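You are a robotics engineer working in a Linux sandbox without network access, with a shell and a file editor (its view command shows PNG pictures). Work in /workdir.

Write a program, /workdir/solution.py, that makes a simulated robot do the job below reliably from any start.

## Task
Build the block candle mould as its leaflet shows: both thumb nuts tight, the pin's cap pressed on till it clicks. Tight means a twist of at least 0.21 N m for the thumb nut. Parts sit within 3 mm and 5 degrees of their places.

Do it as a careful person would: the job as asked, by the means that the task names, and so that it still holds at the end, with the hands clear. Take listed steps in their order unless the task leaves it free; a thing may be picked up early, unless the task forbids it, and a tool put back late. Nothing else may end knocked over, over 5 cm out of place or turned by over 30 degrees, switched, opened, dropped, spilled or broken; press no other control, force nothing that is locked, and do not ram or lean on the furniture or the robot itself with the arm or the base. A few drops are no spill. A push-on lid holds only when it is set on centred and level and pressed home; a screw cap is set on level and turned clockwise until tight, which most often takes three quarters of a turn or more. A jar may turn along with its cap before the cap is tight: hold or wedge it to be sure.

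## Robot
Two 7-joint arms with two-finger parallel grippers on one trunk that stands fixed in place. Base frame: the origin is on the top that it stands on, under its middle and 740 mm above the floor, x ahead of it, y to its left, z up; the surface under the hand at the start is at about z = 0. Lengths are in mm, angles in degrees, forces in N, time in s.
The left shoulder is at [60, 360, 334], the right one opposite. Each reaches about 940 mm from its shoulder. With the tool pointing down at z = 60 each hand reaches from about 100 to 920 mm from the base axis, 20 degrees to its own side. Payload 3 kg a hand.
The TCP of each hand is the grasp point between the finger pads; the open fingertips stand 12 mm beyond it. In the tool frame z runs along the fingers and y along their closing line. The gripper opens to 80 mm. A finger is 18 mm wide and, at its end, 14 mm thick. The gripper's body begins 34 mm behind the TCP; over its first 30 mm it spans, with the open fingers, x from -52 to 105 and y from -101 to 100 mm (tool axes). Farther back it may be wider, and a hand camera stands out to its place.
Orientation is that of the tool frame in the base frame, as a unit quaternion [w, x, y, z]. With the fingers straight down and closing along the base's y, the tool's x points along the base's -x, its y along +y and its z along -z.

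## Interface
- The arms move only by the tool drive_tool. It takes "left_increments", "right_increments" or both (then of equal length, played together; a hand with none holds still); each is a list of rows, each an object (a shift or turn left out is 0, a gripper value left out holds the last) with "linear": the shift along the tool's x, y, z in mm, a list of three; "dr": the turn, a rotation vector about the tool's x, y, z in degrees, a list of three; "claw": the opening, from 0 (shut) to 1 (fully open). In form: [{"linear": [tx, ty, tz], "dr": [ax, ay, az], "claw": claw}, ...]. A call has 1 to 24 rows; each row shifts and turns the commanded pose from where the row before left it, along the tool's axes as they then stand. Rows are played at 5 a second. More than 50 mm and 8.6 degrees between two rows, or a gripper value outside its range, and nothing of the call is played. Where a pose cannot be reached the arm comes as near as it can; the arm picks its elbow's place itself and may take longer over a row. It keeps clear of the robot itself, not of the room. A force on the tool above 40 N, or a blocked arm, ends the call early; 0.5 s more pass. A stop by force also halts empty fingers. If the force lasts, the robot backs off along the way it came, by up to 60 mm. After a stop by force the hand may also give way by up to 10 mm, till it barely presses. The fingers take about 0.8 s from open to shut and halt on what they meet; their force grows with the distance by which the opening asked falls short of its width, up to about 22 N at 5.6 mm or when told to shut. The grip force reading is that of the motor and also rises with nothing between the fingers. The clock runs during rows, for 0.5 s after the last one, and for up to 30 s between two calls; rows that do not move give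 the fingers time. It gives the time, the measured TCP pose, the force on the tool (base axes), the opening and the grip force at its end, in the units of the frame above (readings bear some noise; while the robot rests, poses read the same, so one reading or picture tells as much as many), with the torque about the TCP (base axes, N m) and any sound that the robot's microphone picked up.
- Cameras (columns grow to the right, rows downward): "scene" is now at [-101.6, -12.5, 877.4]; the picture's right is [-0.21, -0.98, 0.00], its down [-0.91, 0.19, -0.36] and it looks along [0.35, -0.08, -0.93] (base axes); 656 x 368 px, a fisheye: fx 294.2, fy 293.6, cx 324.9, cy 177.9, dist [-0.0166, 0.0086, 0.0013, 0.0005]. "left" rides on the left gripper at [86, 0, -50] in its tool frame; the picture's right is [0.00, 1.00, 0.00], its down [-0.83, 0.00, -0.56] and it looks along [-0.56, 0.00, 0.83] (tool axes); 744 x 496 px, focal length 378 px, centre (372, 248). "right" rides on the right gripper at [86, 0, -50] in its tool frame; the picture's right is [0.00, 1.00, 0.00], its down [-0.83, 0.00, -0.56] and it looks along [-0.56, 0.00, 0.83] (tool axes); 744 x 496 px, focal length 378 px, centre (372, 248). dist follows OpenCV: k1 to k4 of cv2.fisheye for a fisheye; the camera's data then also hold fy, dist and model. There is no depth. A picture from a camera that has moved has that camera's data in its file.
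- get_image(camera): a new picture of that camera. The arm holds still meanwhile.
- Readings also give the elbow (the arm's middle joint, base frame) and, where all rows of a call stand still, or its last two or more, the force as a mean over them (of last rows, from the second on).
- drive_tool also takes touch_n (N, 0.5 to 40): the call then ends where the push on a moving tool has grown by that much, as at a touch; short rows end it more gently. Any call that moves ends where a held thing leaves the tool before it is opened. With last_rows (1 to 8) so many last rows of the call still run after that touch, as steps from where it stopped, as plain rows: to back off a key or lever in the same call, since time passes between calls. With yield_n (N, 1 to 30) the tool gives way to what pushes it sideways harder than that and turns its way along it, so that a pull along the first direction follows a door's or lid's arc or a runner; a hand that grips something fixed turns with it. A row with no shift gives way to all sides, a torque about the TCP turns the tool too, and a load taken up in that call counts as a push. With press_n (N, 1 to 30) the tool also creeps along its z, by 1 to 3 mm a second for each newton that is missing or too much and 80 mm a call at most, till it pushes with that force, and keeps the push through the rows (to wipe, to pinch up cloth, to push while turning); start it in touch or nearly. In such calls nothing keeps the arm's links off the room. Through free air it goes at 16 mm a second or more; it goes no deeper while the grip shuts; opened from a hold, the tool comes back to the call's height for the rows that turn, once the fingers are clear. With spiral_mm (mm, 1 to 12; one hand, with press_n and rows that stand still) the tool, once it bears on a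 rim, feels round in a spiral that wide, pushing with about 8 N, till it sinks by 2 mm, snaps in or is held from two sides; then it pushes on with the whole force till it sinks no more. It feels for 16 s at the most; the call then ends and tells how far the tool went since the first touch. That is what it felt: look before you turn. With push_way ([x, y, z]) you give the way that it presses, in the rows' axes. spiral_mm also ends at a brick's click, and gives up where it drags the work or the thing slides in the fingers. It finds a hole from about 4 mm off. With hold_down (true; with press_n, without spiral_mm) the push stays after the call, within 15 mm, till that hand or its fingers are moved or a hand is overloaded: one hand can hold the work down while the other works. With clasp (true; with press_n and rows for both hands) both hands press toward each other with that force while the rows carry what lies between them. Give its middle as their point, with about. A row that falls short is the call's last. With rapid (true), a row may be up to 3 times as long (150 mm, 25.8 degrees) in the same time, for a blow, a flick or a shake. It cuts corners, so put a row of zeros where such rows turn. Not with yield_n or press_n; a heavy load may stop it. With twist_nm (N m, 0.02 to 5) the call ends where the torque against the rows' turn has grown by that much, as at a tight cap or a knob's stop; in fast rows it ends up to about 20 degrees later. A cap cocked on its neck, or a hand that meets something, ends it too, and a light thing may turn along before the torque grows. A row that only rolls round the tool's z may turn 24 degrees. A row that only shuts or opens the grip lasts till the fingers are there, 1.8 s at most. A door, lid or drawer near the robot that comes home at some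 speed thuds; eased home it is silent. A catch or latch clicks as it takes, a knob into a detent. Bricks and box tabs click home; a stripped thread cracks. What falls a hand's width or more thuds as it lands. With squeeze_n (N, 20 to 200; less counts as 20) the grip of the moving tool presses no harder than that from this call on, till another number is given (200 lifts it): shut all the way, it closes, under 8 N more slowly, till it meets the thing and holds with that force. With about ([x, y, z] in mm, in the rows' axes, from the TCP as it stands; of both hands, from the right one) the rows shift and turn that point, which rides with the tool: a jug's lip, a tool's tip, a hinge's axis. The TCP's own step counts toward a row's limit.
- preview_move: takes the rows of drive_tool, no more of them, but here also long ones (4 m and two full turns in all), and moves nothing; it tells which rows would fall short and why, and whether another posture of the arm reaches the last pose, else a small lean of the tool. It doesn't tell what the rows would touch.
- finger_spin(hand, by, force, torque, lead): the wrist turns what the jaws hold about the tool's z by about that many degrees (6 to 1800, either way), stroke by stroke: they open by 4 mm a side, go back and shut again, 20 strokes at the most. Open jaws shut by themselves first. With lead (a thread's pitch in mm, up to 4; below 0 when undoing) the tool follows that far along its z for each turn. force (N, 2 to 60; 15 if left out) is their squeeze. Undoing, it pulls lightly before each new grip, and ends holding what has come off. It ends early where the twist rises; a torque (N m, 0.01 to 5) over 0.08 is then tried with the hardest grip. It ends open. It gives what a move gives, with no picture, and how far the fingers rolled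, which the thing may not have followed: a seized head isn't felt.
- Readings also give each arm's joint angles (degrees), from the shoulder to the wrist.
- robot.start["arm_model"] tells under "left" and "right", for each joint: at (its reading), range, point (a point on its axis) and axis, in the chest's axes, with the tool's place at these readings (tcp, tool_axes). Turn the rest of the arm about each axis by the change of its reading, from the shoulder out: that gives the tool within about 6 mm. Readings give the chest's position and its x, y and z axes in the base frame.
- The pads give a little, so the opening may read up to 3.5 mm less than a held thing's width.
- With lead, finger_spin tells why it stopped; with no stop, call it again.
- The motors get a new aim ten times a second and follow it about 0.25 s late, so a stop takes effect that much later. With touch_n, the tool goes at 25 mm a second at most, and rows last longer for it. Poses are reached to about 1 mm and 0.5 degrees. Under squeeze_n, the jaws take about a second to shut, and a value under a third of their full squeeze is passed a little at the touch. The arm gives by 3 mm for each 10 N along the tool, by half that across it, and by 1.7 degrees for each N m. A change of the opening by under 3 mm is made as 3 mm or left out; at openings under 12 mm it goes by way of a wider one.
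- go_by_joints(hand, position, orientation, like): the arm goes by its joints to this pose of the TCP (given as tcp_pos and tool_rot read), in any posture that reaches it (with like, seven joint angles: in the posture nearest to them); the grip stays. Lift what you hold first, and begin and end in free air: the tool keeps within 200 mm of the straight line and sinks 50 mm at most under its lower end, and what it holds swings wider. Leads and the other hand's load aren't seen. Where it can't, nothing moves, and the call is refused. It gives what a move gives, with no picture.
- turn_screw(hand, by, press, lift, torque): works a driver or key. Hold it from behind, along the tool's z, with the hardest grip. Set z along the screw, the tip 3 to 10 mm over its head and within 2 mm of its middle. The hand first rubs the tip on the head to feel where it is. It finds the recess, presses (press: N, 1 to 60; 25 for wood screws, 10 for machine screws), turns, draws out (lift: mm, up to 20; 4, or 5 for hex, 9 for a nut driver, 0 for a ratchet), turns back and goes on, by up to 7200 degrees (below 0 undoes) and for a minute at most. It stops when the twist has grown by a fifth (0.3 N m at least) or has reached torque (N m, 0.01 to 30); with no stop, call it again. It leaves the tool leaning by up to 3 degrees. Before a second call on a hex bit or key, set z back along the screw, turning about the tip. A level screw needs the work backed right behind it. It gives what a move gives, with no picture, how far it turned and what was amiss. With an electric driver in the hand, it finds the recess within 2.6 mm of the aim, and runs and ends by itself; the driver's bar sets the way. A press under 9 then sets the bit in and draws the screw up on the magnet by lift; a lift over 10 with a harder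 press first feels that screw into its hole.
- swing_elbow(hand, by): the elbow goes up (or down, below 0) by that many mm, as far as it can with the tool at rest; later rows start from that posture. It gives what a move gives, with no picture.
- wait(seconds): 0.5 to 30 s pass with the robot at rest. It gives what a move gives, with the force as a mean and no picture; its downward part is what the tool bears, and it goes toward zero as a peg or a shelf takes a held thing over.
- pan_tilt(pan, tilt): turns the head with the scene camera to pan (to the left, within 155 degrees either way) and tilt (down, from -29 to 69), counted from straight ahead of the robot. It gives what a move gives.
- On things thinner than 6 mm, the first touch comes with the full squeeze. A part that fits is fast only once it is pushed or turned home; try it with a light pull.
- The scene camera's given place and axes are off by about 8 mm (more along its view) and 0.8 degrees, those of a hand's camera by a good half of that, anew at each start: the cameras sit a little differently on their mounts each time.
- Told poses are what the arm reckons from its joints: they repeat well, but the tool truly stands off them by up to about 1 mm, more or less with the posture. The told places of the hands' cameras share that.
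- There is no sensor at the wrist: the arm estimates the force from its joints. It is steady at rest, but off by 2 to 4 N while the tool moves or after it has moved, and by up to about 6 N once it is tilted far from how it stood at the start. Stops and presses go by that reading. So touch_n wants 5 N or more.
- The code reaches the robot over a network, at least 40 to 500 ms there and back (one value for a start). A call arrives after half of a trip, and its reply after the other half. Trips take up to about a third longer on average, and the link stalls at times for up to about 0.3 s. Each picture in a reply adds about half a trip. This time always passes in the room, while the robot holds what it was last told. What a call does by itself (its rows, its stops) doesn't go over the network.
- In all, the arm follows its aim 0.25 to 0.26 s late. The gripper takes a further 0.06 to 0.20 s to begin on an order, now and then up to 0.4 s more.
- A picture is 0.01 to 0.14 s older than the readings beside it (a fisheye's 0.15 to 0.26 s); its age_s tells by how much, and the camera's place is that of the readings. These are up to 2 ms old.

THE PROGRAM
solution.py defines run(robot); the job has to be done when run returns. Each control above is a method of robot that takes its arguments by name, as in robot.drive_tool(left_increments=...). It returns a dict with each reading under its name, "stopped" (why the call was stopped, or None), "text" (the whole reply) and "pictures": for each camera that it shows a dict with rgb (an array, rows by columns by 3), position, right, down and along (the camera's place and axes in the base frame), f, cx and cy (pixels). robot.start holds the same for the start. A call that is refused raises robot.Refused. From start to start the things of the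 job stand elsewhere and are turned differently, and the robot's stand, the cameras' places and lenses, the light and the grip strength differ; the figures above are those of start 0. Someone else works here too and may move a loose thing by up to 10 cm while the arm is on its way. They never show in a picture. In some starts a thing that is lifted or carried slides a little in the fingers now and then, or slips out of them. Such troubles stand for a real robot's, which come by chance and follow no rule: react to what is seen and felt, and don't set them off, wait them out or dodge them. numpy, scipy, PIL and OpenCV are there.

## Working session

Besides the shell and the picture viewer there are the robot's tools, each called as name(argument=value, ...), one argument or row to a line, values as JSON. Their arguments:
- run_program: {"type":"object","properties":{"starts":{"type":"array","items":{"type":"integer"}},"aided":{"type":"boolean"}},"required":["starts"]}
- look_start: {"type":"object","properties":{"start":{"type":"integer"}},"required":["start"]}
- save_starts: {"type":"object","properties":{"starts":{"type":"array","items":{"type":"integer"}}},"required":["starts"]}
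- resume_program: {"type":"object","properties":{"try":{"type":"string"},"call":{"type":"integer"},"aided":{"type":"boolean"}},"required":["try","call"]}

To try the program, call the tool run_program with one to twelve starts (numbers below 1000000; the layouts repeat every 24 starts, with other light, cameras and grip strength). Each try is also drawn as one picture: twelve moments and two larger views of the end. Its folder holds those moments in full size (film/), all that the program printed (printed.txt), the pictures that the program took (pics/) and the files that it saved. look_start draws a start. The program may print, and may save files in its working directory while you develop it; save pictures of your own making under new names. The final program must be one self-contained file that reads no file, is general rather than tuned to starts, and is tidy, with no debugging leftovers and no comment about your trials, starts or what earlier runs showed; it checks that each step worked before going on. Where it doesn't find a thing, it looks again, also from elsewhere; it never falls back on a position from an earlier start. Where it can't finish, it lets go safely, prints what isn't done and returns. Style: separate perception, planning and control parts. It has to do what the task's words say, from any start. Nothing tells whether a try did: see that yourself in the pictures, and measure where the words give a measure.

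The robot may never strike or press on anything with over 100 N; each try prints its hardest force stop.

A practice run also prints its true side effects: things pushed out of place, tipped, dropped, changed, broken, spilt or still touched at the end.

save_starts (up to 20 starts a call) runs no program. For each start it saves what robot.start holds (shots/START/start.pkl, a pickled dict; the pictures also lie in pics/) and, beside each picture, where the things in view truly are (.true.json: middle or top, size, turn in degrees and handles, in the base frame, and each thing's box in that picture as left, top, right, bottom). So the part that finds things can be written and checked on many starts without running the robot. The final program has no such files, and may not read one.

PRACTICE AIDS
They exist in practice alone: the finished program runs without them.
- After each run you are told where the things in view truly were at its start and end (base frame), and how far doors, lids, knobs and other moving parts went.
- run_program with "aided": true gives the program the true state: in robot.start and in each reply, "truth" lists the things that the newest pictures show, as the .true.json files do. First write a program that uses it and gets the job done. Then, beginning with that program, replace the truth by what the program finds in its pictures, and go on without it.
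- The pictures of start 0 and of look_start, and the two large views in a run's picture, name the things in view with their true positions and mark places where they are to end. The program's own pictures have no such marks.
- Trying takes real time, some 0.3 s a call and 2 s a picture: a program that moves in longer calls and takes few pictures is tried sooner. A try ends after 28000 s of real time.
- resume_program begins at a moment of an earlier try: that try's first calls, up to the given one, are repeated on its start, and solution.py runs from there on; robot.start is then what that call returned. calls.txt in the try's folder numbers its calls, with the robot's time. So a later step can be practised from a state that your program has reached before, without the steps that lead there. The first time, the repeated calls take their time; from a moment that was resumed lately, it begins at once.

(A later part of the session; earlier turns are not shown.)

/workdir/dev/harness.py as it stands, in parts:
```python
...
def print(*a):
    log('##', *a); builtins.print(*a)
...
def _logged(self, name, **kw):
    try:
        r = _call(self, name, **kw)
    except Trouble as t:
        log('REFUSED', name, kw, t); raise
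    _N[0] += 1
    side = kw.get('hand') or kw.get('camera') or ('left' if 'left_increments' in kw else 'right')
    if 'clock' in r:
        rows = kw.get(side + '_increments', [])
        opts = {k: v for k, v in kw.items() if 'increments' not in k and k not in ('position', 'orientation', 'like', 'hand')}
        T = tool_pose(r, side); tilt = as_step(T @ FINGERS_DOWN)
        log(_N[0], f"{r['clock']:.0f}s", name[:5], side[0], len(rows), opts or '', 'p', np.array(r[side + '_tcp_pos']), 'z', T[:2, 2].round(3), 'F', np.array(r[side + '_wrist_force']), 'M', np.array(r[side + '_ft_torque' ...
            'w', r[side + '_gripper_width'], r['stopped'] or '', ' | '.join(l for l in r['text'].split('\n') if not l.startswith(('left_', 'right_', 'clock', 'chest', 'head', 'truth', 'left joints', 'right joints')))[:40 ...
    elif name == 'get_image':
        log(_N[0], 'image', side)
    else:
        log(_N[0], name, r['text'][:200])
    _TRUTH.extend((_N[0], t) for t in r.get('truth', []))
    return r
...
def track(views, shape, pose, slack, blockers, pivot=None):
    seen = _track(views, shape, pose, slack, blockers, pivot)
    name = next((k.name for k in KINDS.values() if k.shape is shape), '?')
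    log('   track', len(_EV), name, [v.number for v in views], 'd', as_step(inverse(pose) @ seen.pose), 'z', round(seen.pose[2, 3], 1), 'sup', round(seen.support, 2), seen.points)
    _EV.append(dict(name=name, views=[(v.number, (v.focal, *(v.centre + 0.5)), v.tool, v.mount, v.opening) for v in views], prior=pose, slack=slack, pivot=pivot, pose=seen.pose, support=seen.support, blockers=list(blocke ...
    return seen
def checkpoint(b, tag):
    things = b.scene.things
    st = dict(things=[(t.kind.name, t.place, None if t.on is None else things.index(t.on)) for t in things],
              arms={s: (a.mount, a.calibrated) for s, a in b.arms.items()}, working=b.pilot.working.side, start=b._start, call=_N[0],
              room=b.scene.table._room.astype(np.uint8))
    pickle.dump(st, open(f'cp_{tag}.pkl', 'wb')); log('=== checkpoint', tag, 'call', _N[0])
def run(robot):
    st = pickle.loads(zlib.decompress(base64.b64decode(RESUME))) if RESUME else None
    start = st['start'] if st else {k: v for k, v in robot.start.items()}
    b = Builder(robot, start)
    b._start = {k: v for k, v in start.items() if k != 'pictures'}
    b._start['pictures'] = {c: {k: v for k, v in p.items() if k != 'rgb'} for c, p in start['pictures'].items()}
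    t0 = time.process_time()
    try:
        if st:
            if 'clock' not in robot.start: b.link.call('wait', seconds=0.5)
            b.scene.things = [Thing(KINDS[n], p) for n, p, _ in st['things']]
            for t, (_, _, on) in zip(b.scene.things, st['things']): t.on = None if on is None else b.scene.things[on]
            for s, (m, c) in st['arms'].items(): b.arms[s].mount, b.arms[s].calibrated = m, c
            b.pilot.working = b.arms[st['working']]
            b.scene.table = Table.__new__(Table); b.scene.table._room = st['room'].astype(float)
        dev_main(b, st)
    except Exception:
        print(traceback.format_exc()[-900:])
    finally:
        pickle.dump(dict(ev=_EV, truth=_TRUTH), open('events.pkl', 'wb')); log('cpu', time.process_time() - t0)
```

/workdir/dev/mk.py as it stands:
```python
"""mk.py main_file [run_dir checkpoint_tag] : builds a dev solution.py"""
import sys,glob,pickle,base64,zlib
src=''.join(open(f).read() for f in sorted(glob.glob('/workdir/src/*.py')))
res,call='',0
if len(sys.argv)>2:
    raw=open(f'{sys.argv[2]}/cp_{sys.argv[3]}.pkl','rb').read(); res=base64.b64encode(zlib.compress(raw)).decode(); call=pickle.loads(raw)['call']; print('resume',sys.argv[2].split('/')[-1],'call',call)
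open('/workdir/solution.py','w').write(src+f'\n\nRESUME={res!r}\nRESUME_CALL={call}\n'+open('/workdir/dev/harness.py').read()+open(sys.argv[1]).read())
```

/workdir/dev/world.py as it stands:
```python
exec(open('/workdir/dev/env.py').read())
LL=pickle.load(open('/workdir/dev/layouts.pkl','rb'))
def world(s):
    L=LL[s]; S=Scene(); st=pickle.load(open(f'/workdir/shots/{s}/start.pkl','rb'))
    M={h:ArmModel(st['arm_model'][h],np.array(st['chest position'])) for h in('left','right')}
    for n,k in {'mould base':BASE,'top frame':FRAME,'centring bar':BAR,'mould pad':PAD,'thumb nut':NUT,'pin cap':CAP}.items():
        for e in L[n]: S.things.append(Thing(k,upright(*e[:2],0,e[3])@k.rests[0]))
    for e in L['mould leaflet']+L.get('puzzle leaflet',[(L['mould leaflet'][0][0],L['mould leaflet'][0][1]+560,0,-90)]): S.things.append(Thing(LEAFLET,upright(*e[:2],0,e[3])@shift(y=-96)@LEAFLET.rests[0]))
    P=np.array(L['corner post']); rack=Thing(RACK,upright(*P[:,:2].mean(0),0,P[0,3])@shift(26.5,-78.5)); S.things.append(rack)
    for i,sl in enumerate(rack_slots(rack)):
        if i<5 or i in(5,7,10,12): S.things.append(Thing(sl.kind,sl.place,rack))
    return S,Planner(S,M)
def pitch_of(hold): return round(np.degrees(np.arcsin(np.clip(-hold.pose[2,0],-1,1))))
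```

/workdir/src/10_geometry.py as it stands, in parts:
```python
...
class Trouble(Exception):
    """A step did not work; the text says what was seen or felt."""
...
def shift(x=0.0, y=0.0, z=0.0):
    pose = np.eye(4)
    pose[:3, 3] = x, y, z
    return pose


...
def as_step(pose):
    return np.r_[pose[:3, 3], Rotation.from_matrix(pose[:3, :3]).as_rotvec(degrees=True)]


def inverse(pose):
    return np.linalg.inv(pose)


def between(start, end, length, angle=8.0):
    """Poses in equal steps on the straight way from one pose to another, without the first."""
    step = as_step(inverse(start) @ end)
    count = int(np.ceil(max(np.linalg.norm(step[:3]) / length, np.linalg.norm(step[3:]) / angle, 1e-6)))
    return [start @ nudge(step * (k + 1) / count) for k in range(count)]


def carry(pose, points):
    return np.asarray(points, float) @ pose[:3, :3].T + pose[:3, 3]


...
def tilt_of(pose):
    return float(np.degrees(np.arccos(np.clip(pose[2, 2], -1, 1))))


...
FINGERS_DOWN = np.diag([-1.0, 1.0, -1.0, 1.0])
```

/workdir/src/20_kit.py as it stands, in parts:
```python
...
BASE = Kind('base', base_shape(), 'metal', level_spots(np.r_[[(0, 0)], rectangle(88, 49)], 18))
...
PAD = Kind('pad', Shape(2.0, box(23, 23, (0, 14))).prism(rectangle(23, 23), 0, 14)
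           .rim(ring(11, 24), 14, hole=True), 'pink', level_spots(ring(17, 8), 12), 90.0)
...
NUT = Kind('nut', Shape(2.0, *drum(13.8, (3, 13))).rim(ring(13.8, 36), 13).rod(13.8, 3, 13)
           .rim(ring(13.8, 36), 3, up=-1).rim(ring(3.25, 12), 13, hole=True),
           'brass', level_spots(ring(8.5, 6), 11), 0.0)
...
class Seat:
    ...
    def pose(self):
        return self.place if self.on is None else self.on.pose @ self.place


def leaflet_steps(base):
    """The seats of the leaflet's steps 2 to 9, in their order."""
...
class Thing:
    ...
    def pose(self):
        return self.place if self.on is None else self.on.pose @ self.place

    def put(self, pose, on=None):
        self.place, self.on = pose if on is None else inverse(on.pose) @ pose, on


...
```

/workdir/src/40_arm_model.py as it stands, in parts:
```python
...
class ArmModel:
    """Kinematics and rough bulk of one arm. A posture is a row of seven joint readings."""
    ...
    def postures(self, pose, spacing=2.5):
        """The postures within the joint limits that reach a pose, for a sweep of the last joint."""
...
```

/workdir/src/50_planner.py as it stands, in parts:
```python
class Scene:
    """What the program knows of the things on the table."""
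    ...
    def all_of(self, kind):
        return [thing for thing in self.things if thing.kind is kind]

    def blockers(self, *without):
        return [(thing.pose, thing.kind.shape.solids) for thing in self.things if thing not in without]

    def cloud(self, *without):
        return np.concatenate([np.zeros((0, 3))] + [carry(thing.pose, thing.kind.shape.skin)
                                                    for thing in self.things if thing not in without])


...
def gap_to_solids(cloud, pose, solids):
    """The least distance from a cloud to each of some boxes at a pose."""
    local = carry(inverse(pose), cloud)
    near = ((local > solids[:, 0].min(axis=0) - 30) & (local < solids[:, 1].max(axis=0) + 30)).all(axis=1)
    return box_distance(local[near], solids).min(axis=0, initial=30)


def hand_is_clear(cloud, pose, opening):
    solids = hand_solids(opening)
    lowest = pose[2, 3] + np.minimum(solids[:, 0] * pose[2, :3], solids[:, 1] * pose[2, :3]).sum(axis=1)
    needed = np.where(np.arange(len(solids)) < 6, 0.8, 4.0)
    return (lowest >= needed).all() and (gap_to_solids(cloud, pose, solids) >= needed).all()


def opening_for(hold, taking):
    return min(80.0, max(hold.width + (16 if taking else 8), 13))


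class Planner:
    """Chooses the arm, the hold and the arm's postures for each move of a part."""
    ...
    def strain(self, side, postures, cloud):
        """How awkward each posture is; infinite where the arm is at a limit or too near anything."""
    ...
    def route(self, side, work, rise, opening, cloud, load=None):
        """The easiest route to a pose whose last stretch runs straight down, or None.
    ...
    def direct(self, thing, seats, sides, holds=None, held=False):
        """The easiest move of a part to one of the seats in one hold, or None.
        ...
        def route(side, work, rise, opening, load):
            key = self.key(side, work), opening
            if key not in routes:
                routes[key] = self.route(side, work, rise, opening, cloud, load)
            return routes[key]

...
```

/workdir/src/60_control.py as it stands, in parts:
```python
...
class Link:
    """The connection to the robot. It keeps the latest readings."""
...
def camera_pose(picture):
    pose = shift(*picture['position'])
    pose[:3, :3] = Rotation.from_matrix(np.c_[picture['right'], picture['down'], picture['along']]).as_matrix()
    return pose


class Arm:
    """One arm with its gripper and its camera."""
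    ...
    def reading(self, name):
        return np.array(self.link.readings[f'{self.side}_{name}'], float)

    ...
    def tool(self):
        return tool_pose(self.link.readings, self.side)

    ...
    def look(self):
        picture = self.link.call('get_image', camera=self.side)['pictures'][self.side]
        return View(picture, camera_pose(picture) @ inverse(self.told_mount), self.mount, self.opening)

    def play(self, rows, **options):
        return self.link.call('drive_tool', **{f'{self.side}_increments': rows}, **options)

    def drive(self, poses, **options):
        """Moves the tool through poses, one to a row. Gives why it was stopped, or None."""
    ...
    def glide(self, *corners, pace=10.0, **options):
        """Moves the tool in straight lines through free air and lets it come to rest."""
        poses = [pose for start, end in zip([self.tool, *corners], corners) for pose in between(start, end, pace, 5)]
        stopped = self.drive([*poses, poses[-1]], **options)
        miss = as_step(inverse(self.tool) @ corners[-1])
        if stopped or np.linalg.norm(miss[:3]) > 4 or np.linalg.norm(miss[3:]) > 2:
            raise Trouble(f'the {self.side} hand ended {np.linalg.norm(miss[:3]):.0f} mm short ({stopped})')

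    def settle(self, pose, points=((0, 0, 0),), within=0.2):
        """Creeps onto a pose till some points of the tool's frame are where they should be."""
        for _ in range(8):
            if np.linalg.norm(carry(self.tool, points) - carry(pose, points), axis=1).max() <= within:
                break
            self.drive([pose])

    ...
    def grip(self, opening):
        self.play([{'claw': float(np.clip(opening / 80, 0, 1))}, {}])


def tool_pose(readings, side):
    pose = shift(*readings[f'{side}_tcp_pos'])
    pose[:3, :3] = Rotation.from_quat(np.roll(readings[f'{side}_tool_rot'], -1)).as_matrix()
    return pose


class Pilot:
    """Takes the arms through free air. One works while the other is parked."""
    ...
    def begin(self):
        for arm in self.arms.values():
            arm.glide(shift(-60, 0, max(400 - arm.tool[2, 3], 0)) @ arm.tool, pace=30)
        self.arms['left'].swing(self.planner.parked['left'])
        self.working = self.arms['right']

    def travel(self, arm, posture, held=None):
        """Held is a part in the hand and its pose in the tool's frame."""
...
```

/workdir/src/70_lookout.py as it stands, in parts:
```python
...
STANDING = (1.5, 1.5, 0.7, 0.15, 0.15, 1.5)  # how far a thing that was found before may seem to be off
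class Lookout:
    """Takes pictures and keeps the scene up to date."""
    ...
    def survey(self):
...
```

```bash
cd /workdir; export OMP_NUM_THREADS=1; cat > src/80_job.py <<'E'


IN_HAND = (1.5, 0.6, 1.0, 0.5, 2.0, 0.5)  # how far a held part may be off, in the tool's axes


class Builder:
    def __init__(self, robot, start):
        self.link, self.scene = Link(robot), Scene()
        self.arms = {}
        for side in ('left', 'right'):
            model = ArmModel(start['arm_model'][side], np.array(start['chest position']))
            told_mount = inverse(tool_pose(start, side)) @ camera_pose(start['pictures'][side])
            self.arms[side] = Arm(self.link, side, model, told_mount)
        self.planner = Planner(self.scene, {side: arm.model for side, arm in self.arms.items()})
        self.pilot = Pilot(self.arms, self.planner)
        self.lookout = Lookout(self.scene, self.planner, self.pilot)

    def follow(self, view, thing, without=()):
        if thing.on is not None:
            self.follow(view, thing.on, without)
        slack = np.array(STANDING)
        if thing.on is not None:
            slack = np.array((1, 1, 0.4, 0.5, 0.5, 2))
        if not thing.kind.period:
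            slack[5] = 0.01
        seen = track([view], thing.kind.shape, thing.pose, slack, self.scene.blockers(thing, *without),
                     thing.pose @ shift(z=thing.kind.spots[:, 2].mean()))
        if seen.support > 0.5:
            thing.put(seen.pose, thing.on)
        return seen

    def fetch(self, move):
        arm, thing = self.arms[move.side], move.thing
        arm.grip(opening_for(move.hold, True))
        self.pilot.travel(arm, move.fetch.posture)
        planned = thing.pose
        gate, above, rise, work = move.fetch.poses
        arm.play([{}])
        self.follow(arm.look(), thing)
        arm.glide(thing.pose @ inverse(planned) @ above, pace=25)
        self.follow(arm.look(), thing)
        arm.glide(thing.pose @ inverse(planned) @ rise)
        self.follow(arm.look(), thing)
        work = thing.pose @ move.hold.pose
        arm.settle(shift(z=18) @ work, within=0.4)
        arm.glide(shift(z=2) @ work, pace=4, touch_n=8)
        arm.settle(work, within=0.3)
        arm.grip(0)
        in_hand = inverse(arm.tool) @ thing.pose
        print('gripped', thing.kind.name, arm.opening)
        arm.glide(shift(z=20) @ arm.tool, pace=5)
        arm.glide(above, gate, pace=25)
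        return self.in_hand(arm.look(), thing, in_hand)

    def in_hand(self, view, thing, in_hand):
        seen = track([view], thing.kind.shape, view.tool @ in_hand, IN_HAND, self.scene.blockers(thing), view.tool)
        thing.put(seen.pose)
        return inverse(view.tool) @ seen.pose

    def hover(self, move, in_hand):
        arm, thing, seat = self.arms[move.side], move.thing, move.seat
        self.pilot.travel(arm, move.bring.posture, (thing, in_hand))
        gate, above, rise, work = move.bring.poses
        arm.glide(above, pace=25)
        for height in (seat.depth + 20, seat.depth + 6, None):
            view = arm.look()
            thing.put(view.tool @ in_hand)
            self.follow(view, seat.on)
            in_hand = self.in_hand(view, thing, in_hand)
            home = seat.pose @ move.twin @ inverse(in_hand)
            if height:
                arm.glide(shift(z=height) @ home, pace=6)
        return home, in_hand

    def bring(self, move, in_hand):
        arm, thing, seat = self.arms[move.side], move.thing, move.seat
        home, in_hand = self.hover(move, in_hand)
        foot = carry(in_hand, thing.kind.shape.corners[thing.kind.shape.corners[:, 2] < 4])
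        arm.settle(shift(z=seat.depth + 5) @ home, foot, 0.3)
        for height in seat.depth + np.array([3, 1, -1, -3]):
            arm.drive([shift(z=height) @ home])
            print('  step', height, (arm.tool @ in_hand)[:3, 3] - (shift(z=height) @ home @ in_hand)[:3, 3], arm.reading('wrist_force'))
            if arm.tool[2, 3] - home[2, 3] - height > 1.3 and height > 0:
                raise Trouble('blocked')
        stopped = arm.drive(between(arm.tool, shift(z=move.drop or -3) @ home, 2.5), touch_n=7)
        print('down', stopped, arm.tool[2, 3] - home[2, 3], arm.reading('wrist_force'))
        thing.put(seat.pose @ move.twin, seat.on)
        return home

    def leave(self, move):
        arm = self.arms[move.side]
        gate, above, rise, work = move.bring.poses
        arm.grip(opening_for(move.hold, False))
        arm.glide(shift(z=25) @ arm.tool, pace=6)
        self.follow(arm.look(), move.thing)
        arm.glide(rise, above, gate, pace=25)
        self.follow(arm.look(), move.thing)
        print('sits', as_step(inverse(move.seat.pose @ move.twin) @ move.thing.pose))

    def plan(self, seat):
        moves = [self.planner.direct(thing, [seat], {'right': 0}) for thing in self.scene.all_of(seat.kind)
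                 if thing.on is not seat.on]
        move = min(filter(None, moves), key=lambda move: move.cost)
        print('plan', seat.kind.name, move.side, move.hold.pose[:3, 3], round(tilt_of(move.hold.pose @ FINGERS_DOWN)), move.drop, round(move.cost, 1))
        return move

    def build(self):
        self.pilot.begin()
        self.lookout.survey()


def run(robot):
    Builder(robot, robot.start).build()
E
cat > dev/m_steps.py <<'E'
def dev_main(b, st):
    if not st: b.build(); checkpoint(b, 'survey')
    base = b.scene.all_of(BASE)[0]
    done = sum(t.on is base for t in b.scene.things)
    for k, seat in list(enumerate(leaflet_steps(base)))[done:LAST]:
        move = b.plan(seat)
        h = b.fetch(move); b.bring(move, h); b.leave(move); checkpoint(b, k + 1)
LAST = 6
E
python3 dev/mk.py dev/m_steps.py
```

```text
(no output)
```

run_program(
  starts=[2],
  aided=true,
)

```text
start 2: the program ran to its end; ended at 52 s after 37 calls; force stops 0; side effects: none; picture: runs/013_start2/film.png
truly, at the start (base frame, mm): mould base middle [385.0, -112.0, 69.0], turned 91.0 degrees; mould pad middle [167.0, -217.0, 7.0], turned -82.0 degrees; corner post middle [456.0, 151.0, 55.0], turned -86.0 degrees; corner post middle [460.0, 101.0, 55.0], turned -86.0 degrees; corner post middle [406.0, 147.0, 55.0], turned -86.0 degrees; corner post middle [410.0, 97.0, 55.0], turned -86.0 degrees; fluted mould wall middle [359.0, 118.0, 48.0], turned -86.0 degrees; fluted mould wall middle [321.0, 115.0, 48.0], turned -86.0 degrees; smooth mould wall middle [283.0, 112.0, 48.0], turned -86.0 degrees; smooth mould wall middle [245.0, 110.0, 48.0], turned -86.0 degrees; top frame middle [393.0, -332.0, 17.0], turned -80.0 degrees; centring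 bar middle [306.0, -347.0, 16.0], turned -80.0 degrees; thumb nut middle [156.0, -146.0, 7.0], turned -146.0 degrees; thumb nut middle [284.0, -118.0, 7.0], turned -96.0 degrees; mould leaflet middle [628.0, -55.0, 133.0], turned -92.0 degrees; light switch rocker middle [785.0, -250.0, 453.0], turned to 7.0 degrees (shut -7.0, open 7.0)
truly, at the end (base frame, mm): mould base middle [385.0, -112.0, 69.0], turned 91.0 degrees; mould pad middle [167.0, -217.0, 7.0], turned -82.0 degrees; wick pin middle [439.0, 48.0, 64.0], turned 94.0 degrees; corner post middle [456.0, 151.0, 55.0], turned -86.0 degrees; corner post middle [460.0, 101.0, 55.0], turned -86.0 degrees; corner post middle [406.0, 147.0, 55.0], turned -86.0 degrees; corner post middle [410.0, 97.0, 55.0], turned -86.0 degrees; fluted mould wall middle [359.0, 118.0, 48.0], turned -86.0 degrees; fluted mould wall middle [321.0, 115.0, 48.0], turned -86.0 degrees; smooth mould wall middle [283.0, 112.0, 48.0], turned -86.0 degrees; smooth mould wall middle [245.0, 110.0, 48.0], turned -86.0 degrees; top frame middle [393.0, -332.0, 17.0], turned -80.0 degrees; centring bar middle [306.0, -347.0, 16.0], turned -80.0 degrees; thumb nut middle [156.0, -146.0, 7.0], turned -146.0 degrees; thumb nut middle [284.0, -118.0, 7.0], turned -96.0 degrees; pin cap middle [231.0, -212.0, 8.0], turned -80.0 degrees
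truly, parts that move: light switch rocker turns from -7 (shut) to 7 (open) degrees: 7 at the start, 7 to 7 on the way, 7 at the end
calibrated 9 0.13 [-0.2  -1.18 -4.76 -0.19  0.18 -0.22] [ 384.69 -112.21   -0.32   -0.05    0.02   91.15]
rack [358.   91.6  -0.3   0.2   0.2 -85.7] 0.78
frame [ 392.  -332.7   12.4   -0.    -0.    99.7] 0.92
bar [ 305.1 -347.4   12.5    0.     0.    99.9] 0.83
pad [ 165.7 -217.5   -0.2    0.     0.     7.8] 0.81
nut [ 155.3 -145.4    0.3   -0.    -0.     0. ] 0.92
nut [ 283.9 -117.8    0.1    0.    -0.     0. ] 0.87
cap [ 230.4 -211.9    0.1    0.    -0.     0. ] 0.96
leaflet [510. 484.   0.] -90 0.65
leaflet [542. -20.  -0.] -92 0.53
Traceback (most recent call last):
  File "solution.py", line 1367, in run
    dev_main(b, st)
    ~~~~~~~~^^^^^^^
  File "solution.py", line 1377, in dev_main
    move = b.plan(seat)
  File "solution.py", line 1286, in plan
    move = min(filter(None, moves), key=lambda move: move.cost)
ValueError: min() iterable argument is empty
```

```bash
cd /workdir; export OMP_NUM_THREADS=1; cat > tmp/d.py <<'E'
exec(open('/workdir/dev/world.py').read())
import cProfile,pstats
def go():
  for s in (2,0):
    S,P=world(s); base=S.all_of(BASE)[0]; built=[]
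    for seat in leaflet_steps(base):
        th=[x for x in S.all_of(seat.kind) if x not in built][0]
        m=P.direct(th,[seat],{'right':0,'left':0.5},[h for h in seat.kind.holds if h.cost==0] if seat.kind is NUT else None)
        print(f' {seat.kind.name[:2]}:'+(f'{m.side[0]}{pitch_of(m.hold) or ""}'+(f'd{m.drop}' if m.drop else '')+f'({m.cost:.0f})' if m else 'NONE'),end='')
        th.place,th.on=seat.place,base; built.append(th)
    print(len(S.cloud()))
cProfile.run('go()','/tmp/p'); pstats.Stats('/tmp/p').sort_stats('cumtime').print_stats(16)
E
python3 tmp/d.py | cut -c1-200
```

```text
 pa:NONE pi:r(0) po:r(1) po:r(0) po:r(1) po:r(1) fl:rd13(1) fl:rd13(1) sm:rd13(1) sm:rd13(1) fr:r(1) ba:l(1) nu:l(1) nu:NONE ca:l(1)19130
 pa:NONE pi:l(1) po:l(3) po:l(2) po:l(1) po:l(1) fl:ld13(2) fl:ld13(2) sm:ld13(2) sm:NONE fr:l(1) ba:l(2) nu:l(1) nu:NONE ca:l(1)19130
Mon Dec 28 01:30:44 2026    /tmp/p

         67711066 function calls (67710498 primitive calls) in 108.375 seconds

   Ordered by: cumulative time
   List reduced from 221 to 16 due to restriction <16>

   ncalls  tottime  percall  cumtime  percall filename:lineno(function)
        1    0.000    0.000  108.375  108.375 {built-in method builtins.exec}
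        1    0.000    0.000  108.375  108.375 <string>:1(<module>)
        1    0.004    0.004  108.375  108.375 /workdir/tmp/d.py:3(go)
       30    0.031    0.001  108.353    3.612 /workdir/src/50_planner.py:175(direct)
     2766    0.027    0.000  108.144    0.039 /workdir/src/50_planner.py:182(route)
     1436    0.289    0.000  108.046    0.075 /workdir/src/50_planner.py:141(route)
    37497    3.631    0.000   68.304    0.002 /workdir/src/40_arm_model.py:95(follow)
   115100    2.377    0.000   51.066    0.000 /workdir/src/40_arm_model.py:88(jacobians)
   120318    3.985    0.000   41.855    0.000 /workdir/src/40_arm_model.py:48(frames)
   850650    9.307    0.000   35.780    0.000 /workdir/src/40_arm_model.py:39(_link)
     3707    4.054    0.001   21.067    0.006 /workdir/src/50_planner.py:80(strain)
    13360    2.889    0.000   12.408    0.001 /workdir/src/50_planner.py:47(gap_to_solids)
   892549    3.574    0.000   12.024    0.000 /workdir/src/10_geometry.py:30(turn)
   971496    0.366    0.000   10.905    0.000 {built-in method builtins.all}
   365076   10.755    0.000   10.755    0.000 {method 'reduce' of 'numpy.ufunc' objects}
```

```bash
cd /workdir; export OMP_NUM_THREADS=1; cat > tmp/d.py <<'E'
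exec(open('/workdir/dev/world.py').read())
def why(P,side,work,rise,op,cloud,load):
    if not hand_is_clear(cloud,work,op): return 'hand'
    po=P.models[side].postures(work)
    if not len(po): return 'ik'
    st=P.strain(side,po,cloud[::4])
    if not np.isfinite(st).any(): return 'strain'
    r=P.route(side,work,rise,op,cloud,load)
    return f'{r.cost:.1f}' if r else f'route({st.min():.1f})'
for s in (2,0):
    S,P=world(s); base=S.all_of(BASE)[0]; pad=S.all_of(PAD)[0]; cloud=S.cloud(pad); seat=leaflet_steps(base)[0]
    for h in PAD.holds:
        load=inverse(h.pose),PAD.shape.solids
        if abs(h.pose[0,3])>1 and any(hand_is_clear(cloud,seat.pose@t@h.pose,54) for t in PAD.twins):
            print(s,h.pose[:2,3],pitch_of(h),[(sd,why(P,sd,pad.pose@h.pose,20,62,cloud,load),[w for t in PAD.twins for w in [why(P,sd,seat.pose@t@h.pose,25,54,cloud,load)] if w!='hand']) for sd in('right','left')])
E
python3 tmp/d.py | cut -c1-200
```

```text
2 [-15.   0.] 30 [('right', 'hand', ['0.1', 'route(0.9)']), ('left', 'hand', ['0.1', 'route(0.3)'])]
2 [15. -0.] 30 [('right', 'hand', ['route(0.9)', '0.1']), ('left', 'hand', ['route(0.3)', '0.1'])]
2 [15.  0.] -30 [('right', 'strain', ['0.9', 'route(0.1)']), ('left', 'strain', ['0.4', 'route(0.1)'])]
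2 [15.  0.] -50 [('right', 'hand', ['0.7', 'strain']), ('left', 'hand', ['0.5', 'strain'])]
2 [-15.   0.] -30 [('right', 'route(1.3)', ['route(0.1)', '0.9']), ('left', 'route(0.6)', ['route(0.1)', '0.4'])]
2 [-15.   0.] -50 [('right', 'hand', ['strain', '0.7']), ('left', 'hand', ['strain', '0.5'])]
0 [-15.   0.] 30 [('right', 'hand', ['strain', 'route(2.9)']), ('left', 'hand', ['strain', 'route(3.4)'])]
0 [15. -0.] 30 [('right', 'hand', ['route(2.9)', 'strain']), ('left', 'hand', ['route(3.4)', 'strain'])]
0 [15.  0.] -30 [('right', 'hand', ['route(2.9)', 'strain']), ('left', 'hand', ['route(3.4)', 'strain'])]
0 [15.  0.] -50 [('right', 'hand', ['strain', 'strain']), ('left', 'hand', ['strain', 'strain'])]
0 [-15.   0.] -30 [('right', 'route(0.2)', ['strain', 'route(2.9)']), ('left', 'route(0.0)', ['strain', 'route(3.4)'])]
0 [-15.   0.] -50 [('right', 'hand', ['strain', 'strain']), ('left', 'hand', ['strain', 'strain'])]
```

```bash
cd /workdir; export OMP_NUM_THREADS=1; cat > tmp/d.py <<'E'
exec(open('/workdir/dev/world.py').read())
S,P=world(2); base=S.all_of(BASE)[0]; pad=S.all_of(PAD)[0]; cloud=S.cloud(pad)
h=[h for h in PAD.holds if h.pose[0,3]<-1 and pitch_of(h)==-30][0]
work=pad.pose@h.pose; m=P.models['left']; po=m.postures(work); st=P.strain('left',po,cloud[::4]); q=po[[st.argmin()]]
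for pose in between(work,shift(z=300)@work,22):
    q=m.follow(q,pose); print(pose[2,3].round(),q,P.strain('left',q,cloud[::4]),hand_is_clear(cloud,pose,62),gap_to_solids(cloud,pose@inverse(h.pose),PAD.shape.solids))
E
python3 tmp/d.py | cut -c1-200
```

```text
41.0 [[nan nan nan nan nan nan nan]] [inf] True [30.]
62.0 [[nan nan nan nan nan nan nan]] [inf] True [30.]
84.0 [[nan nan nan nan nan nan nan]] [inf] True [30.]
105.0 [[nan nan nan nan nan nan nan]] [inf] True [30.]
127.0 [[nan nan nan nan nan nan nan]] [inf] True [30.]
148.0 [[nan nan nan nan nan nan nan]] [inf] True [30.]
169.0 [[nan nan nan nan nan nan nan]] [inf] True [30.]
191.0 [[nan nan nan nan nan nan nan]] [inf] True [30.]
212.0 [[nan nan nan nan nan nan nan]] [inf] True [30.]
234.0 [[nan nan nan nan nan nan nan]] [inf] True [30.]
255.0 [[nan nan nan nan nan nan nan]] [inf] True [30.]
277.0 [[nan nan nan nan nan nan nan]] [inf] True [30.]
298.0 [[nan nan nan nan nan nan nan]] [inf] True [30.]
319.0 [[nan nan nan nan nan nan nan]] [inf] True [30.]
```

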